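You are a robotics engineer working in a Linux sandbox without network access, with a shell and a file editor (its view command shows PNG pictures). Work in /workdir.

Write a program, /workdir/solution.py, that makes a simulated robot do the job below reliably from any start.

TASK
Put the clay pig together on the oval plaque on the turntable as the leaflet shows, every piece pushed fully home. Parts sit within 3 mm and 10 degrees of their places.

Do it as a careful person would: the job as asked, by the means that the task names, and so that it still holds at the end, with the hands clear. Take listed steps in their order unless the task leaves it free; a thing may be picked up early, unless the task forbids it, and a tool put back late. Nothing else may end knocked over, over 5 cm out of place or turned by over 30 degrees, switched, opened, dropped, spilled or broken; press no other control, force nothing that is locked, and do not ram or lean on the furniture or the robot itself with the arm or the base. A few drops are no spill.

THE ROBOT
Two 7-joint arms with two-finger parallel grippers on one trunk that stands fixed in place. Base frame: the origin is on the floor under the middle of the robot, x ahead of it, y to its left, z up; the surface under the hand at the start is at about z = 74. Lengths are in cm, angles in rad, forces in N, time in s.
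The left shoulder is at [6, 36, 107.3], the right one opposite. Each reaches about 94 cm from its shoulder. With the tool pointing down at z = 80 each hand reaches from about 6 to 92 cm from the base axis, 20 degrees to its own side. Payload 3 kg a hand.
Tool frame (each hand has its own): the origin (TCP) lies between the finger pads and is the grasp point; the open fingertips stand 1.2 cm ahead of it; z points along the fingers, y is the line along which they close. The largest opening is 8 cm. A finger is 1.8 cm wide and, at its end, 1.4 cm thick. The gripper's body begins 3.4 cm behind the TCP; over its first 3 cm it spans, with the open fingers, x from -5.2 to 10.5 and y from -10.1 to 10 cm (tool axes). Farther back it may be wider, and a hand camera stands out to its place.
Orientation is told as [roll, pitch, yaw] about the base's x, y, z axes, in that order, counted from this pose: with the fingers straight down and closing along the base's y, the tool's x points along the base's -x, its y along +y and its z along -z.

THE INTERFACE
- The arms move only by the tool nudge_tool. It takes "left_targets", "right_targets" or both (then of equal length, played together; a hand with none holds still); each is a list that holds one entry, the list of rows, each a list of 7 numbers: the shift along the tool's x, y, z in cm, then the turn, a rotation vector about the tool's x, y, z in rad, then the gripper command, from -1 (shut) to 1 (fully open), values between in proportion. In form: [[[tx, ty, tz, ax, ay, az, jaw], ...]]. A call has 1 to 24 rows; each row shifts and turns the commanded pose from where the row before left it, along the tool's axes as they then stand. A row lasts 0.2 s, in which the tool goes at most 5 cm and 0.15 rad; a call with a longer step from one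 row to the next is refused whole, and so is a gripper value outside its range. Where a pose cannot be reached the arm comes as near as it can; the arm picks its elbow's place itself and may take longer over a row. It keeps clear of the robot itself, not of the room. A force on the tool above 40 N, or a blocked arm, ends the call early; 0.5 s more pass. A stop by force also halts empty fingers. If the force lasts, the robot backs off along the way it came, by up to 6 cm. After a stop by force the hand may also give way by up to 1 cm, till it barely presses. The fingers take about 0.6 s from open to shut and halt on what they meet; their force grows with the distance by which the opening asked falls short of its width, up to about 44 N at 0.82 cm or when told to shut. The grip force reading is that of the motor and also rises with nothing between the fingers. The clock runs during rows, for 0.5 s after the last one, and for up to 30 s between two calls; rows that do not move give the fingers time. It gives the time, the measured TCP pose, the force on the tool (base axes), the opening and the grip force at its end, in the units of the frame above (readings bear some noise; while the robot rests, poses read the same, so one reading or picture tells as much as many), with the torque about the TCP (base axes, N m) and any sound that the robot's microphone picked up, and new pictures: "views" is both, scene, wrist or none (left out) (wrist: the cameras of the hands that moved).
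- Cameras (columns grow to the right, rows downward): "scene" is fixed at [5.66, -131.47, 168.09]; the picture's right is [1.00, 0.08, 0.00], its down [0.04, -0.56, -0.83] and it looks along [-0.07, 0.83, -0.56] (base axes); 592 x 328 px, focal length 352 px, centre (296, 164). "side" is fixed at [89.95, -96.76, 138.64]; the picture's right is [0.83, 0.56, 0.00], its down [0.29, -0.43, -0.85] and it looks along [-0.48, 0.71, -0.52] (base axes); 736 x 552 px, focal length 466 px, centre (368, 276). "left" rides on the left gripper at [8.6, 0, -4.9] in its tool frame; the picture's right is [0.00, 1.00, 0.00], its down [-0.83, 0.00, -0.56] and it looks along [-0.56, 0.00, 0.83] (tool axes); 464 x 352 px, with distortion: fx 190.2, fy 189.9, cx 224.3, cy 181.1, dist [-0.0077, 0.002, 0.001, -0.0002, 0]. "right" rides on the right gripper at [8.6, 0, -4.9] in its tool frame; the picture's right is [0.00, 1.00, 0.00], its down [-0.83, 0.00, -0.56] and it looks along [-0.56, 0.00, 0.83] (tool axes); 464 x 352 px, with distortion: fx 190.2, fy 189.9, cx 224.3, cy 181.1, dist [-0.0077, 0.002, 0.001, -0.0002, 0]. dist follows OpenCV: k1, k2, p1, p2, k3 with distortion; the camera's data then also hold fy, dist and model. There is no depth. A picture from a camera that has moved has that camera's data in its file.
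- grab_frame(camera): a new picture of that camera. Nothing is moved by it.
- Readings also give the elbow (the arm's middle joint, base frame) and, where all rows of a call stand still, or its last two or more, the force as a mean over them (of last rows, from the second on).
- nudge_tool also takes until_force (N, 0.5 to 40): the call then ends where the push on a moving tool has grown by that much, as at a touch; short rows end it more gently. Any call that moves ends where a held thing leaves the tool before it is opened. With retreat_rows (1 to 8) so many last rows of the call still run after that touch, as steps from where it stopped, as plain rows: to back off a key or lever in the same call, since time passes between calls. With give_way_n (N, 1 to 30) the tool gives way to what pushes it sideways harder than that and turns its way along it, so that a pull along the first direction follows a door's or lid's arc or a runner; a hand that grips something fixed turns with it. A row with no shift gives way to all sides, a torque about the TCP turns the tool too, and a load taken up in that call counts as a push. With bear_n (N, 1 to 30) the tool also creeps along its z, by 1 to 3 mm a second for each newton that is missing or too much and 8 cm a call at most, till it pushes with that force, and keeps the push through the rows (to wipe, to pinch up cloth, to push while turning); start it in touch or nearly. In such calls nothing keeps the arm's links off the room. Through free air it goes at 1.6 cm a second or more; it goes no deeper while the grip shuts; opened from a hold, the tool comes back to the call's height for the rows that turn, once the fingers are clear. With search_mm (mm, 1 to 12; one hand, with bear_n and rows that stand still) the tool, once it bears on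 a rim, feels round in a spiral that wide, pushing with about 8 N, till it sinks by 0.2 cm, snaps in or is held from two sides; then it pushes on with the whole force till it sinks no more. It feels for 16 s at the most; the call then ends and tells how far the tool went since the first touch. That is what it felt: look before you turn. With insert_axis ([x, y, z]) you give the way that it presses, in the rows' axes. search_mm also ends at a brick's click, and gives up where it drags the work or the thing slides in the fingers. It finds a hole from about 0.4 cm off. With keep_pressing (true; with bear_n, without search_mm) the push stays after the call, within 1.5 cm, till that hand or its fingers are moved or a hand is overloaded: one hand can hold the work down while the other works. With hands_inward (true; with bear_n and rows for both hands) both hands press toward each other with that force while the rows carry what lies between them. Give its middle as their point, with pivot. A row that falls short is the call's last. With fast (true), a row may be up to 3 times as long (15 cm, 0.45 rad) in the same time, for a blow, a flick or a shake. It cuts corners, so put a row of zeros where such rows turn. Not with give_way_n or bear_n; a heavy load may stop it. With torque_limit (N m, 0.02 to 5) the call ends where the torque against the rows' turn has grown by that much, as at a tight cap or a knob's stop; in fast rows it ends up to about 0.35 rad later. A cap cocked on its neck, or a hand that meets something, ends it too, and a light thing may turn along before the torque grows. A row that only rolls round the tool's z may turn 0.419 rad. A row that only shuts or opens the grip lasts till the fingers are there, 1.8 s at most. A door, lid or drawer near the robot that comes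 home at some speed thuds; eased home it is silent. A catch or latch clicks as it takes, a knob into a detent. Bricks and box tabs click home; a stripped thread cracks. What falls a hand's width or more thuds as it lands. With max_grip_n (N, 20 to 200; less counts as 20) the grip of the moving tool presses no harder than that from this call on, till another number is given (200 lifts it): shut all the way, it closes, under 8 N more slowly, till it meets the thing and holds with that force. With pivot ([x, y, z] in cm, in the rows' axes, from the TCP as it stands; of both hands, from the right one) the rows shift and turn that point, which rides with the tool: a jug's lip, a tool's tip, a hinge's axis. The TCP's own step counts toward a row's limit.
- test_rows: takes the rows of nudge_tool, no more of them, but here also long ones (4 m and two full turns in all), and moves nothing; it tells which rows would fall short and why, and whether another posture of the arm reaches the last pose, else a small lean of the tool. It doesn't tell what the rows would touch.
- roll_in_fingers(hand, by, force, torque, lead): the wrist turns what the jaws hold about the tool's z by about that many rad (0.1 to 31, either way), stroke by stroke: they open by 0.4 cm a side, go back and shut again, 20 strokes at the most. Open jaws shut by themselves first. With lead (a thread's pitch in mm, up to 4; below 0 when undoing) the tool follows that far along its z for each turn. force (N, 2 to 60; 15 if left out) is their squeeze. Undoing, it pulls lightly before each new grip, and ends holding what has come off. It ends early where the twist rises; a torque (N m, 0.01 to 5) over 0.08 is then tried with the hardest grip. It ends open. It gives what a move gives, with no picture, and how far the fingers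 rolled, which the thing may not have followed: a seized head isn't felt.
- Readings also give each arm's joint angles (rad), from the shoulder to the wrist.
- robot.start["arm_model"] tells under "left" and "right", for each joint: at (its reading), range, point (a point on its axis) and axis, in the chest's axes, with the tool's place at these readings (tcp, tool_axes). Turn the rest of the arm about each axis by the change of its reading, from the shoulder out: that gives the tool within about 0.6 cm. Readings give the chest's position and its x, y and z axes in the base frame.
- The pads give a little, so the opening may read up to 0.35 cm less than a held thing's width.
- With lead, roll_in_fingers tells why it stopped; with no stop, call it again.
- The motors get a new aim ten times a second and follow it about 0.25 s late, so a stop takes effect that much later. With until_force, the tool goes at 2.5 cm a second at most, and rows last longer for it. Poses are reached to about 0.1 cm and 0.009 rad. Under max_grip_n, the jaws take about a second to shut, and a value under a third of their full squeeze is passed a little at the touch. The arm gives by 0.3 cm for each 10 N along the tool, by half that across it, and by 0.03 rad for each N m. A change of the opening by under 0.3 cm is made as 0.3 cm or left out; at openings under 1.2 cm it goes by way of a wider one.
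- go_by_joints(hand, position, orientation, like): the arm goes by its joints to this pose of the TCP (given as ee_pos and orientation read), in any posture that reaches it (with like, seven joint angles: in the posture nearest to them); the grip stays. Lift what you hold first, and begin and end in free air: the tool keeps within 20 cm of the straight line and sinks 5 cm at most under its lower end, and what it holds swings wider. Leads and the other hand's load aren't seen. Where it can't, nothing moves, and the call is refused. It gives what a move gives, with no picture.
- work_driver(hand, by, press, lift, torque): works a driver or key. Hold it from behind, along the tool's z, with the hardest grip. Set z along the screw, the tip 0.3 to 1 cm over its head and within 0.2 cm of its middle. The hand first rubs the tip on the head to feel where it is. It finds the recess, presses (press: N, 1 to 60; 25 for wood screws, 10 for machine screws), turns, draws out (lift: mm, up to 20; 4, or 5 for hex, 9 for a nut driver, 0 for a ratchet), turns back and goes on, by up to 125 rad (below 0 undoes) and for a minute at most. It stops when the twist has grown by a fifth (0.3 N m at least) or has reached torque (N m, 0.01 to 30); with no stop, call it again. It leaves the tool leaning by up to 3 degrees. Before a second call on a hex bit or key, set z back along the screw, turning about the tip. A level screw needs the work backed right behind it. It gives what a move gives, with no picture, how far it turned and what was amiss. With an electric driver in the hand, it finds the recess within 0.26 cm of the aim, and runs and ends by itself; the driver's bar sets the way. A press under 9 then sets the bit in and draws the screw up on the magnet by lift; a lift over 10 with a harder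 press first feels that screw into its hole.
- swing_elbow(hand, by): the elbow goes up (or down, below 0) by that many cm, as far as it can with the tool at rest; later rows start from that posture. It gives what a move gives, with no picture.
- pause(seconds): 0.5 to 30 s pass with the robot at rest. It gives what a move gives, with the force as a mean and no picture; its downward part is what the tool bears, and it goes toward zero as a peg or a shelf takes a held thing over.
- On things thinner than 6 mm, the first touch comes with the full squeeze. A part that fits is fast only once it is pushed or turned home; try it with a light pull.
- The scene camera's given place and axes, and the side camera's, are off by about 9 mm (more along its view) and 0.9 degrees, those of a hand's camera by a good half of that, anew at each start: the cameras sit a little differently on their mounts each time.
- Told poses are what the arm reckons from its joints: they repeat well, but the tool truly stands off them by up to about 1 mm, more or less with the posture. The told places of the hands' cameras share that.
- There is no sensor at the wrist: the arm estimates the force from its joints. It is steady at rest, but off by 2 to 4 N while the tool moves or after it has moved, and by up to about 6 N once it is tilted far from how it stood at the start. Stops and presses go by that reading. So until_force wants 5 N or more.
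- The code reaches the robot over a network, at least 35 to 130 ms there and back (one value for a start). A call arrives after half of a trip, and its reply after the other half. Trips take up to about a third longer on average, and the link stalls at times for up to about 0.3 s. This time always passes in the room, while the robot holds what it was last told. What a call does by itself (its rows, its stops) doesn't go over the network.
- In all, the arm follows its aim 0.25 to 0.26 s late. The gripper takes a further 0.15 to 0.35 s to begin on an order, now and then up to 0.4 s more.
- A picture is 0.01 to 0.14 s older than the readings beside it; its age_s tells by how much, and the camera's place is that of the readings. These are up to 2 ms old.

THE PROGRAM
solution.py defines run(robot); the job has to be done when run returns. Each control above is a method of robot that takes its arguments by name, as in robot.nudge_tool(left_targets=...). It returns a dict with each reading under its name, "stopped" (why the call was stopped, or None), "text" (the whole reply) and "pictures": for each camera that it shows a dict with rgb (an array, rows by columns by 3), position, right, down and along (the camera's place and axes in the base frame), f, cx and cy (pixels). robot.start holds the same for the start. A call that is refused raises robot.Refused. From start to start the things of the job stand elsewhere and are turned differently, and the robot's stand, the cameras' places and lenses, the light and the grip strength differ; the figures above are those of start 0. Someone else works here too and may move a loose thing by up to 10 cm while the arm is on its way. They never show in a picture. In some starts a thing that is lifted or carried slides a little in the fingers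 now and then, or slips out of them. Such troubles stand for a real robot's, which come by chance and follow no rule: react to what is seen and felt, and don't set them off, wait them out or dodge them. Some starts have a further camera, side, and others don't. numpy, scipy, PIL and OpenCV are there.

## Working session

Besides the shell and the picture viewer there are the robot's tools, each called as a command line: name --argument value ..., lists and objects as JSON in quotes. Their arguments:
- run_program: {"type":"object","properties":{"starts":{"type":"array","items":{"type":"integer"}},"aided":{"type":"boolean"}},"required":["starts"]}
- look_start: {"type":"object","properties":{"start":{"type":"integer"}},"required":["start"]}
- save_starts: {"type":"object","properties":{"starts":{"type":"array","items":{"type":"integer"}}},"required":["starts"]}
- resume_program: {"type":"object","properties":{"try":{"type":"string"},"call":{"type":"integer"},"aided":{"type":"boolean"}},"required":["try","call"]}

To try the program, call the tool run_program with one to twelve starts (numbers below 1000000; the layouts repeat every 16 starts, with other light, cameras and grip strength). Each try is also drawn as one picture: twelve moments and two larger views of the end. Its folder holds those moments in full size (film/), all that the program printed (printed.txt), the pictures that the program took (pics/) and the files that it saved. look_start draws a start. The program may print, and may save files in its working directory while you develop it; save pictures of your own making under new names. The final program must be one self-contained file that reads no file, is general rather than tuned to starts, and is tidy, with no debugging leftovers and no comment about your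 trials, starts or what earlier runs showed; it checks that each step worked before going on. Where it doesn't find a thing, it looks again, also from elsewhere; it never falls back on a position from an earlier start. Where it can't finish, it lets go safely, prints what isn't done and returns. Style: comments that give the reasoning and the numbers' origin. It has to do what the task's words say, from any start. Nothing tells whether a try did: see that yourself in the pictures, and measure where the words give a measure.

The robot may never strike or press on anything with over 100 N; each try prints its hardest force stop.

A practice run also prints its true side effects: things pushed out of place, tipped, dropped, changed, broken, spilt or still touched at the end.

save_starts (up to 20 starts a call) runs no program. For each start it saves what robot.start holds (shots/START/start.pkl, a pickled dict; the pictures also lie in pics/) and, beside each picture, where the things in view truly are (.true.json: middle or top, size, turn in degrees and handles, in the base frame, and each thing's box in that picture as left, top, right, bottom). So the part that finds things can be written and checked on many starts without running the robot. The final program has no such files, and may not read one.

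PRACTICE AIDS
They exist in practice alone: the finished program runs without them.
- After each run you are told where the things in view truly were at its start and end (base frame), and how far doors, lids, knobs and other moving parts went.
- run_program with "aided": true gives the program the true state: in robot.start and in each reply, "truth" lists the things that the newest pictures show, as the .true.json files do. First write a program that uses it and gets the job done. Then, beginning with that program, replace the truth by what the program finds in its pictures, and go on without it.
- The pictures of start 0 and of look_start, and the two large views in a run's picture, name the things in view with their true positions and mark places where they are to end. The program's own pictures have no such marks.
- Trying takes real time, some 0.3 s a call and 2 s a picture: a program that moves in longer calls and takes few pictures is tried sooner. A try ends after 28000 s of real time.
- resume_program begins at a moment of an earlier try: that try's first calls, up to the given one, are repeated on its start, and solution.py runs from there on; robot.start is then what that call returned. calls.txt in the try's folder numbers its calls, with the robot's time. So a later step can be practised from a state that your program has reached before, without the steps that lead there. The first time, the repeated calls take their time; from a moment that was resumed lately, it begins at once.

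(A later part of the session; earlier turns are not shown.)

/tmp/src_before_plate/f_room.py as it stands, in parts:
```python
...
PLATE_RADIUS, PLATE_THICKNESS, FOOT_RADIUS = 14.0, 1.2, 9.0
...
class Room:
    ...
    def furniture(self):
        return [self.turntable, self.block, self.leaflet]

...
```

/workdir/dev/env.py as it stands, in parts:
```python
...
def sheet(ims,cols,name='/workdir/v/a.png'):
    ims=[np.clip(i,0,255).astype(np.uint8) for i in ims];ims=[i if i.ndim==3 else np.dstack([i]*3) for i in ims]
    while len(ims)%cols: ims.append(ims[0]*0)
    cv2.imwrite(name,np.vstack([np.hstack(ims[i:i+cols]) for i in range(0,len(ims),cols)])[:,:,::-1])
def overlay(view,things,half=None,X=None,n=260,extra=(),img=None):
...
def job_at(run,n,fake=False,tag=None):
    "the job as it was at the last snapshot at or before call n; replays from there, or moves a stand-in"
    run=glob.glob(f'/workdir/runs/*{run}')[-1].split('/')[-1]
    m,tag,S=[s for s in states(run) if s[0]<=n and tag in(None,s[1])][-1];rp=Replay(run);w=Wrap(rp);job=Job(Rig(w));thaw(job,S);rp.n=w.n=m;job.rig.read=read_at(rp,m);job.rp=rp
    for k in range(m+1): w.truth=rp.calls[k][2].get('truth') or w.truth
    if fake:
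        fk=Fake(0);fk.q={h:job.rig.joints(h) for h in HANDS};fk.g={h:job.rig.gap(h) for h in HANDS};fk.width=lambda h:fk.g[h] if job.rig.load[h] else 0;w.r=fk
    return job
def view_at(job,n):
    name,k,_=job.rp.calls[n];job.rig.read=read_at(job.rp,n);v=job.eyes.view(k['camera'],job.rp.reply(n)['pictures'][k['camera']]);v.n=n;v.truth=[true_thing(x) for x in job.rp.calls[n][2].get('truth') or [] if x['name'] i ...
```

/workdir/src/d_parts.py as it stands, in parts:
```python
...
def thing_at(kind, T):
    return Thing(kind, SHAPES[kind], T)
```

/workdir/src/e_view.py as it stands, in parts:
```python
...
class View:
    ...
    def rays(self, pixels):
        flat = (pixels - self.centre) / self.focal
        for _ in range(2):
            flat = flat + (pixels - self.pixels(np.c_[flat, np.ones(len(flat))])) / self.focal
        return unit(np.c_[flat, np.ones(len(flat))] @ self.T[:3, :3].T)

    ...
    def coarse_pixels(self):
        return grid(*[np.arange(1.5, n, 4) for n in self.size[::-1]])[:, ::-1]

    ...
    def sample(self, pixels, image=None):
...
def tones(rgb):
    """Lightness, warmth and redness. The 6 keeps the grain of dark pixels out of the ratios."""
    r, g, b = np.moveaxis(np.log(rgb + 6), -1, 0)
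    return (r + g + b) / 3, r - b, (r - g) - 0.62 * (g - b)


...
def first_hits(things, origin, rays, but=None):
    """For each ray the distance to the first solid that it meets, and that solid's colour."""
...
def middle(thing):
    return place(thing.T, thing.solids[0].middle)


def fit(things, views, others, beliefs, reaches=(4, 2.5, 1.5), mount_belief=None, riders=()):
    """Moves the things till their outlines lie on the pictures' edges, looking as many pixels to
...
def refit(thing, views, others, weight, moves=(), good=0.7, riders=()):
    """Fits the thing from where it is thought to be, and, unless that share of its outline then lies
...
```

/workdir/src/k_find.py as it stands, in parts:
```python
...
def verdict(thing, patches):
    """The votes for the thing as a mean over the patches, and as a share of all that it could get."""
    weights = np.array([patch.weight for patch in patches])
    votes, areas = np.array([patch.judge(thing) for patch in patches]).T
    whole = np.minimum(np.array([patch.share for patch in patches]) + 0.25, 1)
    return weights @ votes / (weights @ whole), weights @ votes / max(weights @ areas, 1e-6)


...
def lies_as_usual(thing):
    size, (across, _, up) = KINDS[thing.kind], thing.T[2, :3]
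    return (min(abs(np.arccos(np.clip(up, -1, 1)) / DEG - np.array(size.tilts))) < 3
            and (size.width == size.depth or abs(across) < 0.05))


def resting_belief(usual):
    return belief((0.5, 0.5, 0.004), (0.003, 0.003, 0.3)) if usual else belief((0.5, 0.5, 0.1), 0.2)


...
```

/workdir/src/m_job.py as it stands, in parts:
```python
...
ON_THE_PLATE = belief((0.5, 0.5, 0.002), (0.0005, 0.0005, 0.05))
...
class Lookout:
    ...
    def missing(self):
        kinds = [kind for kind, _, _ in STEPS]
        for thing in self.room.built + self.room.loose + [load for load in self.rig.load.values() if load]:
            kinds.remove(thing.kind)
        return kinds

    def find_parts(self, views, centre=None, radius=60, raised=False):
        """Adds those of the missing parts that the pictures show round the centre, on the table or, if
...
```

```bash
cd /workdir && cat src/f_room.py src/j_eyes.py src/i_scene.py
```

```text
# ----------------------------------------------------------------------------------------------
# What the arms have to keep clear of
# ----------------------------------------------------------------------------------------------
TABLE_Z, BOARD_Z, BLOCK_Z, PLATE_Z = 74.0, 74.9, 76.7, 80.9
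BOARD_HALF = np.array([16.0, 45.0])         # the ware board, with the turntable in its middle
PLATE_RADIUS, PLATE_THICKNESS, FOOT_RADIUS = 14.0, 1.2, 9.0
BLOCK_HALF = 8.5
BLOCK_HOLES = [(x, y) for x in (-6, 6) for y in (-6, 0, 6)] + [(0, 0)]
WALL_Y = 61.0                               # from the turntable's middle
LEAFLET_SIZE, LEAFLET_SLOPE = (42.0, 29.7), 60 * DEG    # an A3 sheet
TABLE_FRONT, TABLE_BACK, TABLE_END = -20.5, 36.0, -55.0     # the part of it that is in reach

# The origins lie in the middles of the plate's and the block's tops and of the leaflet's lower edge.
# Solids of the colour "vague" only hide things: the turntable's foot and the leaflet's stand.
SHAPES["turntable"] = [Solid(lathe([(-PLATE_THICKNESS, PLATE_RADIUS), (0, PLATE_RADIUS)], sides=72), "white"),
                       Solid(lathe([(BOARD_Z - PLATE_Z, FOOT_RADIUS), (-PLATE_THICKNESS, FOOT_RADIUS)]), "vague")]
SHAPES["block"] = ([Solid(box((-BLOCK_HALF, -BLOCK_HALF, BOARD_Z - BLOCK_Z), (BLOCK_HALF, BLOCK_HALF, 0)), "wood")]
                   + [mark(pose(at=(x, y, 0)), HOLE_RADIUS) for x, y in BLOCK_HOLES])
SHAPES["leaflet"] = [Solid(box((0, y, low), (0.1, y + LEAFLET_SIZE[0] / 3, high)), "paper")
                     for y in LEAFLET_SIZE[0] * (np.arange(3) / 3 - 0.5)
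                     for low, high in ((0, 10), (10, LEAFLET_SIZE[1]))]
SHAPES["leaflet"].append(Solid([(x, y * LEAFLET_SIZE[0], z) for y in (-0.5, 0.5)
                                for x, z in ((0.2, 0), (0.2, LEAFLET_SIZE[1]), (19, 11))], "vague"))

# Boxes (low and high corner) in the tool's frame; those of the palm have 3 mm to spare. A finger's
# y counts from its pad, and it thickens from 1.4 cm at the tip to 2.6 cm at the root.
FINGER = np.array([[(-0.9, 0, 0.2), (0.9, 1.6, 1.2)], [(-0.95, 0, -1.4), (0.95, 2.1, 0.2)],
                   [(-1.1, 0, -3.4), (1.1, 2.7, -1.4)]], np.float32)
PALM = np.array([[(-2.4, -10.6, -5.5), (2.4, 10.6, -3.15)], [(-3.0, -10.6, -8), (3.0, 10.6, -5.5)],
                 [(-3.5, -10.6, -12.6), (3.5, 10.6, -8)], [(-5.5, -2.2, -9.8), (-2, 2.2, -4.2)],
                 [(6.9, -2.2, -8.9), (11.5, 2.2, -4.7)], [(3, -1.2, -10.6), (7.5, 1.2, -6.8)]], np.float32)
# Balls (x, y, z, radius) round the right arm, in the four frames of Arm.links. The left is its mirror image.
ARM_BALLS = [np.array(balls, float) for balls in (
    [(0, 5.5, 0, 6.3), (0, -5.5, 0, 6.3), (-6, 0, 5, 6.5), (-8.25, 0, 11, 6.2), (-8.25, 0, 17, 6)],
    [(0, 5, -17, 5), (0, 8, -11, 4), (0, 9, -6, 4), (0, 8.2, 0, 5.5), (0, 2, 0, 5.6)],
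    [(-8.8, 0, -3.5, 5.2), (-8.8, 0, 2, 5.2), (-4, 0, 0, 5.8)],
    [(0, 0, -14, 4.6), (0, -6, -13, 3.0), (0, 6, -13, 3.0)])]
BALL_RADII = np.concatenate(ARM_BALLS)[:, 3] + 1.0
SHOULDER_RADIUS = 13.0                      # of the columns that carry the arms, at their widest
MAST_X, MAST_RADIUS = -17.0, 5.0            # the post between them
SHAPES["finger"] = [Solid(box(low - 0.1, high + 0.1), "vague") for low, high in FINGER]
SHAPES["gripper"] = [Solid(box(low, high), "vague") for low, high in PALM]
SHAPES["palm"] = SHAPES["gripper"][:1]      # all that its own camera can see of it


def gripper_at(tool, gap, body="gripper"):
    return [thing_at(body, tool)] + [thing_at("finger", tool @ pose(about(2, a)) @ pose(at=gap / 2 * EY))
                                     for a in (0, np.pi)]


def box_skin(boxes, spacing):
    points = []
    for low, high in boxes:
        axes = [np.linspace(a, b, int((b - a) / spacing) + 2) for a, b in zip(low, high)]
        grid = np.stack(np.meshgrid(*axes), -1).reshape(-1, 3)
        points.append(grid[np.any(np.isclose(grid, low) | np.isclose(grid, high), 1)])
    return np.concatenate(points).astype(np.float32)


FINGER_SKIN, PALM_SKIN = box_skin(FINGER, 1.0), box_skin(PALM, 2.2)


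def gripper_skin(gap):
    finger = FINGER_SKIN + np.float32([0, gap / 2, 0])
    return np.r_[finger, finger * np.float32([1, -1, 1]), PALM_SKIN]


def outside_box(x, y, z, low, high):
    """How far points lie outside a box, along the axis on which they are farthest out."""
    return np.maximum(np.maximum(np.maximum(low[0] - x, x - high[0]), np.maximum(low[1] - y, y - high[1])),
                      np.maximum(low[2] - z, z - high[2]))


def outside_gripper(points, gap, fingers=True):
    """The same for the whole gripper, of points in the tool's frame."""
    x, y, z = points[..., 0], np.abs(points[..., 1]), points[..., 2]
    boxes = list(PALM) + list(FINGER + np.float32([0, gap / 2, 0])) * fingers
    return np.minimum.reduce([outside_box(x, y, z, *corners) for corners in boxes])


def arm_balls(arm, q):
    return np.concatenate([place(frame, balls[:, :3] * (1, arm.sign[0], 1))
                           for frame, balls in zip(arm.links(q), ARM_BALLS)], -2)


def skin(thing):
    """Points on the thing, in its own frame."""
    return np.concatenate([solid.skin for solid in thing.solids if solid.colour != "dark"])


def clearance_to(thing, tools, gap, fingers=True, enough=2.0):
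    """For each tool pose how far the gripper stays from the thing, up to enough."""
    points, out = skin(thing), np.full(len(tools), enough)
    centre = (points.min(0) + points.max(0)) / 2
    local = (inverse(tools) @ thing.T).astype(np.float32)
    rough = outside_gripper(place(local, centre), gap, fingers) - np.linalg.norm(points - centre, axis=1).max()
    near = np.flatnonzero(rough < enough)
    for some in np.array_split(near, len(near) * len(points) // 100000 + 1) if len(near) else ():
        out[some] = np.minimum(outside_gripper(place(local[some], points), gap, fingers).min(1), enough)
    return out


class Room:
    """The furniture and the kit."""

    def __init__(self, turntable, block, leaflet, plaque):
        self.turntable, self.block, self.leaflet, self.plaque = turntable, block, leaflet, plaque
        self.centre = turntable.T[:2, 3].copy()     # of the board: where the turntable stood at first
        self.built, self.loose = [], []

    def slide_turntable(self, by):
        carry([self.turntable, self.plaque] + self.built, shifted(self.turntable.T, by))

    def way_back(self):
        """From where the turntable is to where it stood at first."""
        return np.r_[self.centre - self.turntable.T[:2, 3], 0]

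    def beyond_plate(self, points):
        """How far the points lie outside the plate's rim, seen from above."""
        x, y = np.float32(self.turntable.T[:2, 3])
        return np.hypot(points[..., 0] - x, points[..., 1] - y) - PLATE_RADIUS

    def furniture(self):
        return [self.turntable, self.block, self.leaflet]

    def things(self):
        return [self.plaque] + self.built + self.loose

    def floor(self, points, inset=0.0):
        """The height of the top that lies under the points, of which each counts that much smaller."""
        raised = points[..., 2] > PLATE_Z - 0.6
        on_plaque = np.linalg.norm(place(inverse(self.plaque.T), points)[..., :2] / (PLAQUE_RADII - inset), axis=-1) < 1
        on_block = np.abs(place(inverse(self.block.T), points)[..., :2]).max(-1) < BLOCK_HALF - inset
        on_board = np.all(np.abs(points[..., :2] - self.centre) < BOARD_HALF - inset, -1)
        return np.select([raised & on_plaque, raised & (self.beyond_plate(points) < -inset), on_block, on_board],
                         [PLATE_Z + PLAQUE_TOP, PLATE_Z, BLOCK_Z, BOARD_Z], TABLE_Z)

    def inside_table(self, points):
        """How far the points lie within the table's outline, seen from above."""
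        x, y = np.moveaxis(points[..., :2] - self.centre, -1, 0)
        return np.minimum.reduce([x - TABLE_FRONT, TABLE_BACK - x, y - TABLE_END, WALL_Y - y])

    def on_table(self, points):
        return self.inside_table(points) > 0

    def meets_table(self, eye, rays):
        return self.on_table(eye + rays * (TABLE_Z - eye[2]) / np.minimum(rays[:, 2:], -1e-3))

    def distance(self, points):
        """How far the points are from the furniture."""
        x, y, z = np.moveaxis(points, -1, 0)
        beyond = self.beyond_plate(points)
        half = LEAFLET_SIZE[0] / 2 + 0.5        # the leaflet and its stand, with 0.5 cm to spare
        boxes = [(np.eye(4), np.r_[self.centre - BOARD_HALF, 0], np.r_[self.centre + BOARD_HALF, BOARD_Z]),
                 (self.block.T, (-BLOCK_HALF, -BLOCK_HALF, -9), (BLOCK_HALF, BLOCK_HALF, 0)),
                 (self.leaflet.T, (-0.5, -half, -1), (25, half, LEAFLET_SIZE[1] + 0.5))]
        return np.minimum.reduce(
            [z - TABLE_Z, np.float32(self.centre[1] + WALL_Y) - y,
             np.maximum(beyond - 0.2, np.abs(z - PLATE_Z + PLATE_THICKNESS / 2) - PLATE_THICKNESS / 2),
             np.maximum(beyond + PLATE_RADIUS - FOOT_RADIUS, z - PLATE_Z)]
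            + [outside_box(*np.moveaxis(place(inverse(T).astype(np.float32), points), -1, 0),
                           np.float32(low), np.float32(high)) for T, low, high in boxes])

    def clearance(self, tools, gap, but=(), floor=-np.inf):
        """For each tool pose how far the gripper stays from everything; poses that fall under floor
        are not looked at further."""
        points, out = gripper_skin(gap), np.zeros(len(tools))
        for i in range(0, len(tools), 200):
            out[i:i + 200] = self.distance(place(tools[i:i + 200].astype(np.float32), points)).min(1)
        for thing in self.things():
            alive = out > floor
            if thing not in but and alive.any():
                out[alive] = np.minimum(out[alive], clearance_to(thing, tools[alive], gap))
        return out

    def ball_clearance(self, centres, radii):
        """The same for sets of balls, of which the last axis but one runs through a set."""
        out = self.distance(centres)
        bounds = [place(thing.T, solid.points) for thing in self.things() for solid in thing.solids
                  if solid.colour != "dark"]
        if bounds:
            low, high = np.array([(p.min(0), p.max(0)) for p in bounds]).swapaxes(0, 1)
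            beyond = np.maximum(np.maximum(low - centres[..., None, :], centres[..., None, :] - high), 0)
            out = np.minimum(out, np.linalg.norm(beyond, axis=-1).min(-1))
        return (out - radii).min(-1)


# ----------------------------------------------------------------------------------------------
# Choosing where to look from
# ----------------------------------------------------------------------------------------------
FINGER_ROW = 0.3            # the fingers reach up to this slope under the picture's middle
LOW_PITCHES = (-62, -45, -28, -10, 8)     # of the tool, for views from 4 to 74 degrees over the level
MOUNT_BELIEF = belief(0.35, 0.006)      # the cameras sit some 5 mm and half a degree off


class Eyes:
    """The two hand cameras. Their poses are reckoned from the tools' readings, so that an error in
    those is the same in what is seen and in where the hand then goes."""

    def __init__(self, rig):
        self.rig, self.mounts, self.balances, self.first = rig, {}, {}, []
        for hand in HANDS:
            picture = rig.read["pictures"].get(hand) or rig.robot.grab_frame(camera=hand)["pictures"][hand]
            axes = np.array([picture["right"], picture["down"], picture["along"]], float).T
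            told = pose(Rotation.from_matrix(axes).as_matrix(), picture["position"])
            self.mounts[hand] = inverse(rig.tool(hand)) @ told
            self.balances[hand] = white_balance(View(picture, hand, told))
            self.first.append(self.view(hand, picture))

    def view(self, hand, picture):
        rig = self.rig
        view = View(picture, hand, rig.tool(hand) @ self.mounts[hand], self.balances[hand])
        view.tool = rig.tool(hand)
        view.screens = gripper_at(view.tool, rig.gap(hand), "palm") + gripper_at(rig.tool(other(hand)), rig.gap(other(hand)))
        return view

    def take(self, hand):
        return self.view(hand, self.rig.robot.grab_frame(camera=hand)["pictures"][hand])

    def calibrate(self, views, things, beliefs, others, reaches):
        fit(things, views, others, beliefs, reaches, MOUNT_BELIEF)
        self.mounts.update({view.hand: inverse(view.tool) @ view.T for view in views})

    def sharpness(self, cameras, points, normals=None):
        """For cameras and points [camera, point]: what a picture tells of the point's place, as a
        3 x 3 matrix in (pixels / cm) squared; zero where the point is out of the picture. A point
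        with a normal lies on a face, and only shows from that side."""
        lens = self.first[0]
        seen = place(inverse(cameras), points)
        slope = seen[..., :2] / np.maximum(seen[..., 2:], 0.1)
        inside = lens.holds(slope * lens.focal + lens.centre, 14) & (slope[..., 1] < FINGER_ROW)
        rays = points - cameras[:, None, :3, 3]
        weight, rays = inside * lens.focal[0] ** 2 / np.sum(rays ** 2, -1), unit(rays)
        if normals is None:
            # Parts on the table hide each other in a flat view, so only views over 40 degrees count fully.
            weight *= np.where(points[:, 2] < PLATE_Z, np.clip((-rays[..., 2] - 0.5) / 0.2, 0, 1), 1)
        else:
            weight *= np.clip((-np.sum(rays * normals, -1) - 0.6) / 0.2, 0, 1)
        return weight[..., None, None] * (np.eye(3) - rays[..., None] * rays[..., None, :])

    def study(self, hand, points, views, distances, enough, but=(), normals=None, foci=None, most=8, floor=0,
              pitches=(-28, -10, 8, 24), busy=()):
        """Adds pictures to views, taken from about that far, till the points have been seen well
        and from different sides: till the log of the determinant of their sharpness is enough.
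        The things in but do not hide them; the other arm will take the postures in busy."""
        rig, mount, second = self.rig, self.mounts[hand], other(hand)
        screens = [thing for thing in rig.room.furniture() + rig.room.things() if thing not in but]
        foci = points.mean(0, keepdims=True) if foci is None else foci
        yaw, pitch, side, distance = grid(np.arange(0, 360, 30), pitches, [0, -27, 27][:3 if len(foci) < 3 else 1], distances).T
        rot = about(2, yaw * DEG) @ about(1, pitch * DEG) @ TOOL_DOWN
        # The focus lies 24 degrees off the fingers' direction: in the middle of the free picture.
        sight = about(1, -24 * DEG) @ about(0, side * DEG) @ EZ * distance[:, None] + mount[:3, 3]
        tools = pose(rot, foci[:, None] - (rot @ sight[..., None])[..., 0]).reshape(-1, 4, 4)
        tools = tools[place(tools, gripper_skin(WIDEST)[::7])[..., 2].min(1) > floor]
        offers, postures = self.sharpness(tools @ mount, points, normals), {}
        known = np.tile(np.eye(3), (len(points), 1, 1))
        for view in views:
            known += self.sharpness(view.T[None], points, normals)[0] * unhidden(view.T, points, screens)[:, None, None]
        if len(busy):
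            # The other hand's camera sees what that hand works on, so this one should look across its sight.
            worker = rig.arms[second].tool(busy[-1])
            rays = unit(points - (worker @ self.mounts[second])[:3, 3])
            known += 1000 * (np.eye(3) - rays[..., None] * rays[..., None, :])
            screens += gripper_at(worker, rig.gap(second))

        def worth(information):
            return np.minimum(np.linalg.slogdet(information)[1], enough).mean(-1)

        def posture(T):
            q = rig.postures(hand, T) if rig.room.clearance(T[None], rig.gap(hand))[0] > 1.5 else []
            for theirs in busy:
                q = q[rig.apart(hand, q, rig.gap(hand), theirs, rig.gap(second) + LET_GO) > 1.5] if len(q) else q
            return q[0] if len(q) and rig.arms[hand].awkwardness(q[0]) < 3 else None

        while most:
            here = rig.tool(hand)
            trouble = np.linalg.norm(tools[:, :3, 3] - here[:3, 3], axis=1) / 150 + turn_between(tools, here) / 6
            trouble = 1 + trouble * (0.25 if len(busy) else 1)
            gains = worth(known + offers) - worth(known)
            while True:             # only the most promising poses are checked for free sight and reach
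                i = np.argmax(gains / trouble)
                if gains[i] < (0.06 if len(foci) > 1 else 0.3):
                    return
                if i in postures:
                    break
                offers[i] *= unhidden(tools[i] @ mount, points, screens)[:, None, None]
                postures[i] = posture(tools[i]) if offers[i].any() else None
                gains[i] = (postures[i] is not None) * (worth(known + offers[i]) - worth(known))
                offers[i] *= postures[i] is not None
            with contextlib.suppress(NoWay):
                rig.go(hand, tools[i], postures[i])
                views.append(self.take(hand))
                known, most = known + offers[i], most - 1
            offers[i] = 0


# ----------------------------------------------------------------------------------------------
# Finding the furniture
# ----------------------------------------------------------------------------------------------
WOOD_RATIOS = np.array([0.23, 0.0, -0.37])      # log of R, G and B over G on the table top


def table_tones(view):
    """The colours of the wood that lies in front of the robot."""
    pixels = view.project(grid(np.arange(45, 75.0), np.arange(-50, 50.0), [TABLE_Z]))
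    rgb = view.sample(pixels[view.holds(pixels)])
    return rgb[(tones(rgb)[1] > 0.33) & (rgb[:, 0] < 245)]


def white_balance(view):
    """Gains that take the camera's colour cast away, by giving the table its known colour."""
    shades = np.log(table_tones(view) + 6)
    return np.exp(WOOD_RATIOS - np.median(shades - shades[:, 1:2], 0))


def best_pose(views, maps, poses, points, weights):
    """Of the poses, the one that lays the points with positive weights where the maps (-1 to 1, and
    0 where nothing can be told) are high and the others where they are low, and its score."""
    score = np.zeros(len(poses))
    for view, evidence in zip(views, maps):
        for i in range(0, len(poses), 2000):
            pixels = view.project(points, poses[i:i + 2000].astype(np.float32))
            score[i:i + 2000] += (view.sample(pixels, evidence) * view.holds(pixels)) @ weights
    return poses[score.argmax()], score.max() / np.abs(weights).sum()


def evidence_of(view, colour, hidden=()):
    likeness = looks_like(colour, *tones(view.rgb))
    return np.where(view.covered(hidden), 0, 2 * likeness - 1).astype(np.float32)


def level_poses(xs, ys, z, yaws=(0,)):
    x, y, yaw = grid(xs, ys, yaws).T
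    return pose(about(2, yaw), np.c_[x, y, np.full(len(x), z)])


def find_turntable(views):
    """A white disc with wood all round it."""
    rings = lathe([(0, 7), (0, PLATE_RADIUS - 1), (0, PLATE_RADIUS + 1), (0, PLATE_RADIUS + 2.5)], sides=20)
    return best_pose(views, [evidence_of(view, "white") for view in views],
                     level_poses(np.arange(35, 90, 0.7), np.arange(-35, 35, 0.7), PLATE_Z),
                     rings, np.repeat([1, 1, -1, -1], 20))


def find_leaflet(views, turntable):
    """A sheet that leans back behind the turntable, told by its lower edge and corners."""
    half, slope = LEAFLET_SIZE[0] / 2, about(1, np.pi / 2 - LEAFLET_SLOPE)
    points = [np.r_[grid([0], np.linspace(-half + 2, half - 2, 14), [d]),
                    grid([0], [d - half, half - d], np.arange(2, 14, 2))] for d in (0.8, -0.8)]
    x, y = turntable.T[:2, 3]
    poses = level_poses(x + np.arange(15, 32, 0.6), y + np.arange(-20, 25, 0.8), TABLE_Z + 0.4,
                        np.arange(-18, 19, 3) * DEG) @ pose(slope)
    return best_pose(views, [evidence_of(view, "paper", [turntable]) for view in views], poses,
                     np.concatenate(points), np.repeat([1, -1], len(points[0])))


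def find_block(views, turntable):
    """A square of wood that is lighter than the table."""
    maps = []
    for view in views:
        light, warmth, _ = tones(view.rgb)
        likeness = step((light - np.median(tones(table_tones(view))[0]) - 0.22) / 0.06) * step((warmth - 0.2) / 0.05)
        maps.append(np.where(view.covered([turntable]), 0, 2 * likeness - 1).astype(np.float32))
    ring = grid(*[np.linspace(-1, 1, 5)] * 2, [0])
    ring = ring[np.abs(ring).max(1) == 1]
    x, y = turntable.T[:2, 3]
    poses = level_poses(x + np.arange(-10, 10), y + np.r_[-40:-20, 21:41], BLOCK_Z, np.arange(-45, 45, 5) * DEG)
    return best_pose(views, maps, poses, np.r_[ring * (BLOCK_HALF - 0.9), ring * (BLOCK_HALF + 0.9)],
                     np.repeat([1, -1], len(ring)))


def find_plaque(views, turntable):
    """The plaque is nearly as white as the plate, so it is told by its wooden rod and pegs."""
    points = np.r_[grid([0], [ROD_AT], np.linspace(PLAQUE_TOP + 0.5, ROD_TOP - 0.5, 4)),
                   [(*at, PLAQUE_TOP + z) for at in PEGS["trotter"] + PEGS["apple"] for z in (0.4, 0.9)]]
    maps = [cv2.GaussianBlur(cv2.dilate(evidence_of(view, "wood"), np.ones((3, 3))), (0, 0), 1.5) for view in views]
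    x, y = turntable.T[:2, 3]
    steps = np.arange(-6, 6.1, 0.35)
    return best_pose(views, maps, level_poses(x + steps, y + steps, PLATE_Z, np.arange(0, 360, 4) * DEG),
                     points, np.ones(len(points)))
```

```bash
cd /workdir && export OPENBLAS_NUM_THREADS=1 && cat > dev/t_plate.py <<'EOF'
exec(open('/workdir/dev/env.py').read())
import re
def plate_calls(run):
    out=[];L=open(f'/workdir/runs/{run}/log.txt').read().split('\n');last=None
    for i,l in enumerate(L):
        if l.startswith('== step'):
            n=int(l.split()[5])
            if last is not None: out.append((last,n));last=None
            if L[i+1].startswith('-- search_plate'): last=n
    return out
ts0=try_shapes
def try_shapes(room,rough,patches):
    r=ts0(room,rough,patches)
    for c in r:
        o=[room.turntable,room.block,room.plaque]+room.built
        t=thing_at(c.thing.kind,c.thing.T);sh=refit(t,c.views,o,resting_belief(lies_as_usual(t)))
        print('    cand',c.thing.kind,middle(c.thing),f'{c.score:.1f} q{verdict(c.thing,patches)[1]:.2f} share {sh[0]:.2f} {sh[1]:.0f} tilt {np.degrees(np.arccos(c.thing.T[2,2])):.0f}')
    return r
for run in sys.argv[1:]:
    run=glob.glob(f'/workdir/runs/*{run}')[-1].split('/')[-1]
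    for a,b in plate_calls(run):
        job=job_at(run,a,tag='advance');V=[view_at(job,n) for n in range(a+1,b+1) if job.rp.calls[n][0]=='grab_frame']
        room=job.room;fit([room.plaque],V,room.furniture(),[ON_THE_PLATE],(8,4,2),riders=room.built)
        n0=len(room.loose);miss=job.missing();t0=time.process_time()
        print(run,a,b,len(V),'missing',miss,'true',[(t.kind,middle(t)) for t in V[-1].truth if t.kind in miss and middle(t)[2]>80])
        job.find_parts(V,room.turntable.T[:3,3],PLATE_RADIUS+1,raised=True)
        print('  ->',[(t.kind,middle(t)) for t in room.loose[n0:]],f'{time.process_time()-t0:.1f}s')
EOF
python3 dev/t_plate.py 021_start5 021_start8 021_start9
```

```text
021_start5 103 115 5 missing ['apple'] true [('apple', array([65.3 , -0.4 , 82.15]))]
    cand apple [65.25 -0.4  82.15] 5.2 q0.94 share 0.87 265 tilt 0
  -> [('apple', array([65.25, -0.4 , 82.15]))] 0.7s
021_start5 383 394 5 missing ['trotter'] true [('trotter', array([67.3 , -0.5 , 81.95])), ('trotter', array([ 61.6 , -12.6 ,  83.35]))]
    cand trotter [ 64.06 -13.22  83.73] 2.5 q0.45 share 0.09 174 tilt 156
    cand trotter [ 62.55 -10.78  83.32] 2.6 q0.52 share 0.03 121 tilt 0
    cand trotter [66.58 -1.55 82.  ] 2.1 q0.41 share 0.43 183 tilt 0
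  -> [('trotter', array([ 62.55, -10.78,  83.32]))] 4.9s
021_start5 454 468 5 missing ['trotter'] true [('trotter', array([67.3 , -0.5 , 81.95])), ('trotter', array([ 61.6 , -12.6 ,  83.35]))]
    cand trotter [ 64.3  -13.51  83.65] 2.6 q0.41 share 0.09 122 tilt 105
    cand trotter [ 65.74 -13.73  83.32] 2.6 q0.43 share 0.04 116 tilt 0
  -> [('trotter', array([ 64.3 , -13.51,  83.65]))] 6.1s
021_start5 537 547 5 missing ['trotter'] true [('trotter', array([67.3 , -0.5 , 81.95])), ('trotter', array([ 61.6 , -12.6 ,  83.35]))]
    cand trotter [66.17 -0.6  82.  ] 1.9 q0.34 share 0.29 143 tilt 0
    cand trotter [67.3  -0.65 81.8 ] 1.7 q0.30 share 0.24 136 tilt 96
    cand trotter [67.3  -0.65 81.8 ] 1.4 q0.31 share 0.24 136 tilt 96
    cand trotter [66.17 -0.6  82.  ] 2.0 q0.34 share 0.29 143 tilt 0
    cand trotter [ 64.48 -13.18  83.58] 3.8 q0.66 share 0.10 132 tilt 78
    cand trotter [67.47 -1.24 82.32] 2.4 q0.39 share 0.27 181 tilt 105
    cand trotter [67.3  -0.59 82.  ] 2.0 q0.42 share 0.49 159 tilt 0
    cand trotter [63.09 -9.63 83.32] 1.7 q0.34 share 0.05 188 tilt 180
    cand trotter [67.45 -0.5  82.  ] 2.2 q0.35 share 0.49 159 tilt 0
    cand trotter [67.82 -0.69 82.  ] 1.8 q0.32 share 0.21 150 tilt 0
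    cand trotter [ 66.08 -13.01  83.32] 1.4 q0.30 share 0.12 148 tilt 180
  -> [('trotter', array([ 64.48, -13.18,  83.58]))] 11.8s
021_start8 124 137 5 missing ['apple'] true [('apple', array([51.8 , -8.1 , 82.15]))]
    cand apple [51.82 -8.08 82.15] 4.9 q0.84 share 0.88 238 tilt 0
    cand apple [52.4  -7.97 83.06] 2.4 q0.48 share 0.55 240 tilt 77
  -> [('apple', array([51.82, -8.08, 82.15]))] 1.5s
021_start8 247 259 5 missing ['trotter'] true [('trotter', array([56.1 , -1.8 , 81.95])), ('trotter', array([ 56.6 , -12.6 ,  83.35]))]
    cand trotter [56.4  -3.23 82.  ] 2.2 q0.35 share 0.11 200 tilt 180
    cand trotter [ 59.51 -13.12  83.32] 2.8 q0.46 share 0.08 163 tilt 180
    cand trotter [55.16 -2.41 82.  ] 2.1 q0.32 share 0.18 177 tilt 0
    cand trotter [56.54 -1.84 82.  ] 2.2 q0.33 share 0.43 186 tilt 0
  -> [('trotter', array([ 59.51, -13.12,  83.32]))] 3.2s
021_start8 322 341 5 missing ['trotter'] true [('trotter', array([56.1 , -1.8 , 81.95])), ('trotter', array([ 56.6 , -12.6 ,  83.35]))]
  -> [] 6.6s
021_start8 385 395 5 missing ['trotter'] true [('trotter', array([56.1 , -1.8 , 81.95])), ('trotter', array([ 56.6 , -12.6 ,  83.35]))]
    cand trotter [55.84 -2.66 82.27] 1.7 q0.34 share 0.21 151 tilt 100
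    cand trotter [ 59.43 -13.6   83.86] 3.0 q0.49 share 0.12 178 tilt 152
    cand trotter [ 61.01 -13.67  83.42] 2.6 q0.50 share 0.08 135 tilt 117
    cand trotter [58.44 -8.94 83.62] 0.9 q0.35 share 0.04 79 tilt 107
  -> [('trotter', array([ 59.43, -13.6 ,  83.86]))] 5.0s
021_start9 110 122 5 missing ['apple'] true [('apple', array([ 53.7 , -16.7 ,  82.15]))]
    cand apple [ 53.7  -16.67  82.15] 5.4 q0.93 share 0.90 254 tilt 0
    cand apple [ 54.19 -15.86  83.63] 1.6 q0.34 share 0.34 260 tilt 72
  -> [('apple', array([ 53.7 , -16.67,  82.15]))] 1.2s
021_start9 261 273 5 missing ['trotter'] true [('trotter', array([ 49.9 , -12.3 ,  81.95])), ('trotter', array([ 56.4 , -12.6 ,  83.35]))]
    cand trotter [ 50.49 -12.26  82.  ] 2.1 q0.36 share 0.46 254 tilt 0
    cand trotter [ 59.07 -13.5   83.82] 2.2 q0.39 share 0.09 165 tilt 68
    cand trotter [ 50.05 -12.44  82.  ] 2.1 q0.34 share 0.17 306 tilt 180
    cand trotter [ 50.3 -12.7  82. ] 2.2 q0.34 share 0.22 308 tilt 180
  -> [('trotter', array([ 59.07, -13.5 ,  83.82]))] 9.1s
021_start9 353 364 5 missing ['trotter'] true [('trotter', array([ 49.9 , -12.3 ,  81.95])), ('trotter', array([ 56.4 , -12.6 ,  83.35]))]
    cand trotter [ 50.49 -12.31  82.  ] 2.5 q0.42 share 0.51 241 tilt 0
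    cand trotter [ 50.33 -12.17  82.  ] 2.2 q0.35 share 0.45 243 tilt 0
    cand trotter [ 49.87 -12.32  82.  ] 1.8 q0.30 share 0.52 240 tilt 0
    cand trotter [ 59.27 -13.64  83.32] 2.7 q0.42 share 0.06 177 tilt 180
    cand trotter [ 50.51 -12.42  82.23] 1.6 q0.32 share 0.30 224 tilt 82
    cand trotter [ 50.42 -11.91  82.  ] 1.8 q0.30 share 0.23 239 tilt 0
  -> [('trotter', array([ 59.27, -13.64,  83.32]))] 8.5s
021_start9 434 444 5 missing ['trotter'] true [('trotter', array([ 49.9 , -12.3 ,  81.95])), ('trotter', array([ 56.4 , -12.6 ,  83.35]))]
    cand trotter [ 50.11 -12.26  82.  ] 1.9 q0.32 share 0.48 188 tilt 0
    cand trotter [ 59.46 -13.37  83.59] 3.8 q0.65 share 0.06 108 tilt 50
    cand trotter [58.03 -9.9  83.32] 1.7 q0.35 share 0.05 157 tilt 180
    cand trotter [ 58.89 -13.35  83.62] 3.1 q0.60 share 0.10 163 tilt 157
  -> [('trotter', array([ 59.46, -13.37,  83.59]))] 4.9s
```

```bash
cd /workdir && export OPENBLAS_NUM_THREADS=1 && cat > /tmp/s.py <<'EOF'
exec(open('/workdir/dev/env.py').read())
ims=[]
for run,a,b in (('021_start5',383,394),('021_start8',247,259),('021_start9',261,273)):
    job=job_at(run,a,tag='advance');V=[view_at(job,n) for n in range(a+1,b+1) if job.rp.calls[n][0]=='grab_frame']
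    t=[t for t in V[-1].truth if t.kind=='trotter' and 80<middle(t)[2]<82.5][0];X=middle(t)
    row=[];row2=[]
    for v in V:
        row.append(overlay(v,[],4,X,200))
        l=tones(v.rgb)[0];row2.append(overlay(v,[],4,X,200,img=np.dstack([(l-np.percentile(l,90)+0.8)*255]*3)))
    ims+=row+row2
sheet(ims,5)
EOF
python3 /tmp/s.py
```

```text
(no output)
```

View /workdir/v/a.png

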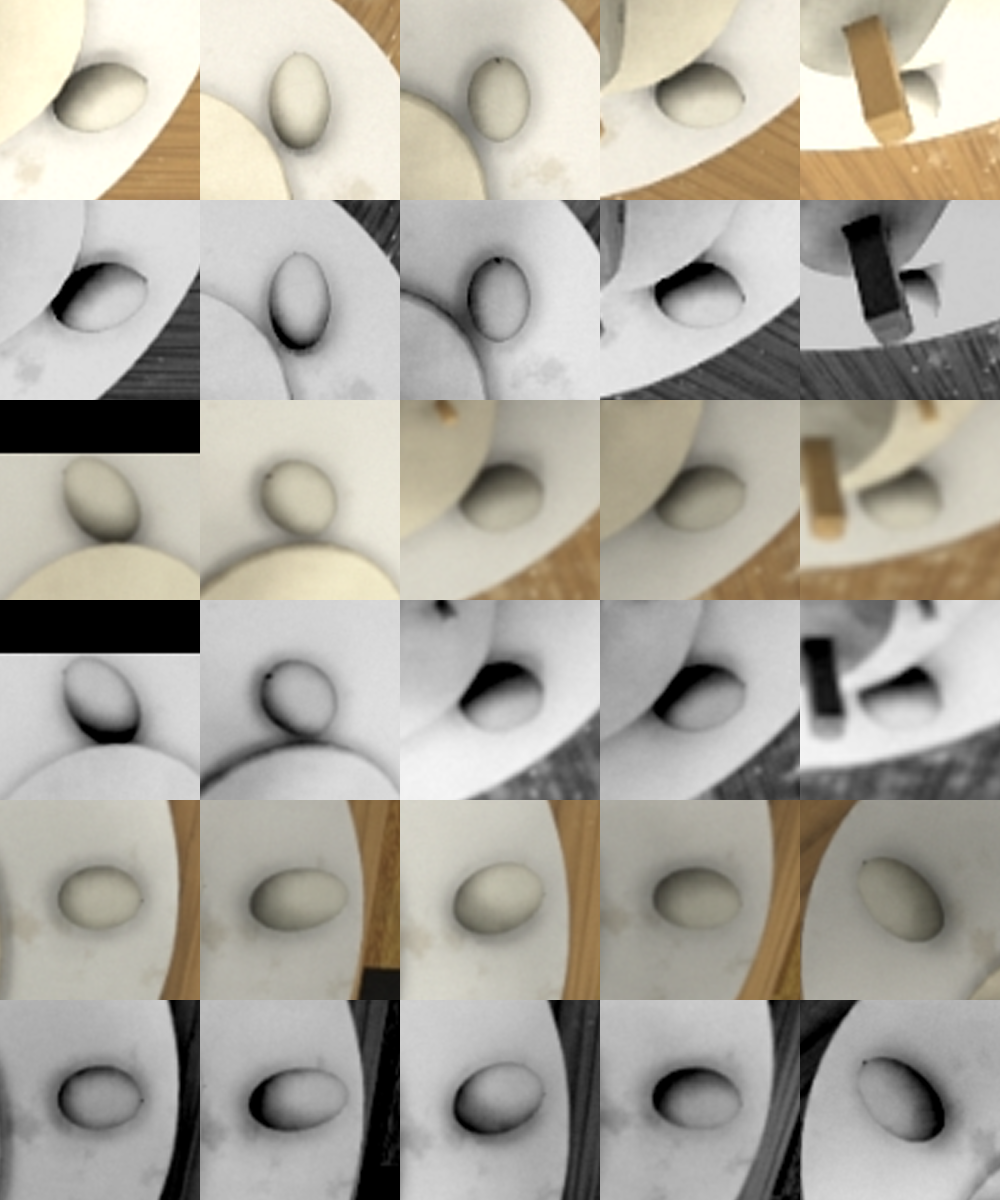

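```bash
cd /workdir && export OPENBLAS_NUM_THREADS=1 && cat > /tmp/s.py <<'EOF'
exec(open('/workdir/dev/env.py').read())
ims=[]
for run,a,b in (('021_start5',383,394),('021_start8',247,259),('021_start9',261,273)):
    job=job_at(run,a,tag='advance');V=[view_at(job,n) for n in range(a+1,b+1) if job.rp.calls[n][0]=='grab_frame']
    room=job.room;fit([room.plaque],V,room.furniture(),[ON_THE_PLATE],(8,4,2),riders=room.built)
    t=[t for t in V[-1].truth if t.kind=='trotter' and 80<middle(t)[2]<82.5][0];X=middle(t)
    for v in V:
        px=v.coarse_pixels();far,b=first_hits(v.screens+room.furniture()+[room.plaque]+room.built+[t],v.T[:3,3],v.rays(px));l,w,r=tones(v.sample(px))
        ft=first_hits([t],v.T[:3,3],v.rays(px))[0]
        s=''
        for name,m in (('plate',b=='white'),('plaque',b=='cream'),('trot',np.isfinite(ft)&(ft<=far+1e-3))):
            if m.any(): s+=f' {name} l{np.percentile(l[m],[10,50,90])} w{np.percentile(w[m],[10,50,90])} r{np.median(r[m]):.3f}'
        print(s)
        l,w,r=tones(cv2.GaussianBlur(v.rgb,(0,0),1));w0=np.median(tones(v.sample(px[b=='white']))[1])
        ims.append(overlay(v,[],16,room.plaque.T[:3,3],260,img=np.dstack([(w-w0+0.05)*1000]*3)))
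sheet(ims,5)
EOF
python3 /tmp/s.py
```

```text
 plate l[5.19 5.42 5.54] w[0.07 0.08 0.1 ] r-0.013 plaque l[4.98 5.28 5.51] w[0.16 0.18 0.2 ] r-0.037 trot l[4.64 5.3  5.51] w[0.11 0.14 0.17] r-0.032
 plate l[5.21 5.45 5.5 ] w[0.07 0.08 0.1 ] r-0.012 plaque l[5.16 5.41 5.48] w[0.15 0.18 0.2 ] r-0.034 trot l[4.96 5.36 5.45] w[0.12 0.13 0.16] r-0.032
 plate l[5.23 5.34 5.45] w[0.07 0.08 0.1 ] r-0.014 plaque l[4.95 5.23 5.31] w[0.17 0.19 0.2 ] r-0.039 trot l[4.89 5.21 5.33] w[0.12 0.13 0.16] r-0.037
 plate l[5.17 5.33 5.46] w[0.07 0.09 0.1 ] r-0.013 plaque l[4.86 5.18 5.35] w[0.17 0.19 0.2 ] r-0.037 trot l[4.55 5.22 5.42] w[0.12 0.14 0.16] r-0.030
 plate l[5.3  5.48 5.56] w[0.06 0.08 0.09] r-0.014 plaque l[4.95 5.29 5.49] w[0.17 0.19 0.2 ] r-0.036 trot l[4.72 5.28 5.55] w[0.08 0.15 0.24] r-0.028
 plate l[5.04 5.27 5.34] w[0.07 0.09 0.11] r-0.021 plaque l[4.96 5.23 5.32] w[0.17 0.19 0.21] r-0.043 trot l[4.57 5.13 5.24] w[0.13 0.14 0.18] r-0.042
 plate l[5.19 5.34 5.44] w[0.07 0.08 0.1 ] r-0.022 plaque l[4.9  5.25 5.43] w[0.17 0.19 0.22] r-0.043 trot l[4.83 5.21 5.32] w[0.13 0.14 0.16] r-0.041
 plate l[5.08 5.21 5.29] w[0.08 0.09 0.11] r-0.020 plaque l[4.71 5.05 5.24] w[0.19 0.2  0.22] r-0.041 trot l[4.34 4.86 5.21] w[0.13 0.14 0.19] r-0.039
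 plate l[5.07 5.22 5.31] w[0.08 0.09 0.11] r-0.021 plaque l[4.93 5.1  5.19] w[0.19 0.2  0.21] r-0.040 trot l[4.24 4.89 5.09] w[0.13 0.15 0.2 ] r-0.043
 plate l[5.09 5.21 5.37] w[0.08 0.09 0.11] r-0.021 plaque l[4.74 5.09 5.29] w[0.18 0.2  0.22] r-0.041 trot l[4.58 5.02 5.3 ] w[0.13 0.15 0.2 ] r-0.038
 plate l[5.21 5.35 5.4 ] w[0.06 0.06 0.08] r-0.021 plaque l[4.86 5.2  5.36] w[0.15 0.17 0.19] r-0.041 trot l[4.81 5.07 5.16] w[0.11 0.12 0.13] r-0.045
 plate l[5.05 5.22 5.32] w[0.06 0.06 0.08] r-0.020 plaque l[5.02 5.19 5.28] w[0.15 0.17 0.18] r-0.041 trot l[4.54 4.99 5.12] w[0.1  0.11 0.13] r-0.046
 plate l[5.19 5.34 5.38] w[0.06 0.06 0.08] r-0.020 plaque l[5.06 5.32 5.36] w[0.15 0.16 0.18] r-0.040 trot l[4.76 5.07 5.21] w[0.11 0.12 0.14] r-0.044
 plate l[5.06 5.19 5.28] w[0.06 0.06 0.09] r-0.021 plaque l[4.79 5.07 5.19] w[0.16 0.17 0.18] r-0.041 trot l[4.43 4.86 5.  ] w[0.12 0.13 0.14] r-0.045
 plate l[4.96 5.12 5.21] w[0.06 0.06 0.08] r-0.021 plaque l[4.67 4.96 5.12] w[0.16 0.18 0.2 ] r-0.043 trot l[4.41 4.79 4.95] w[0.12 0.13 0.16] r-0.049
```

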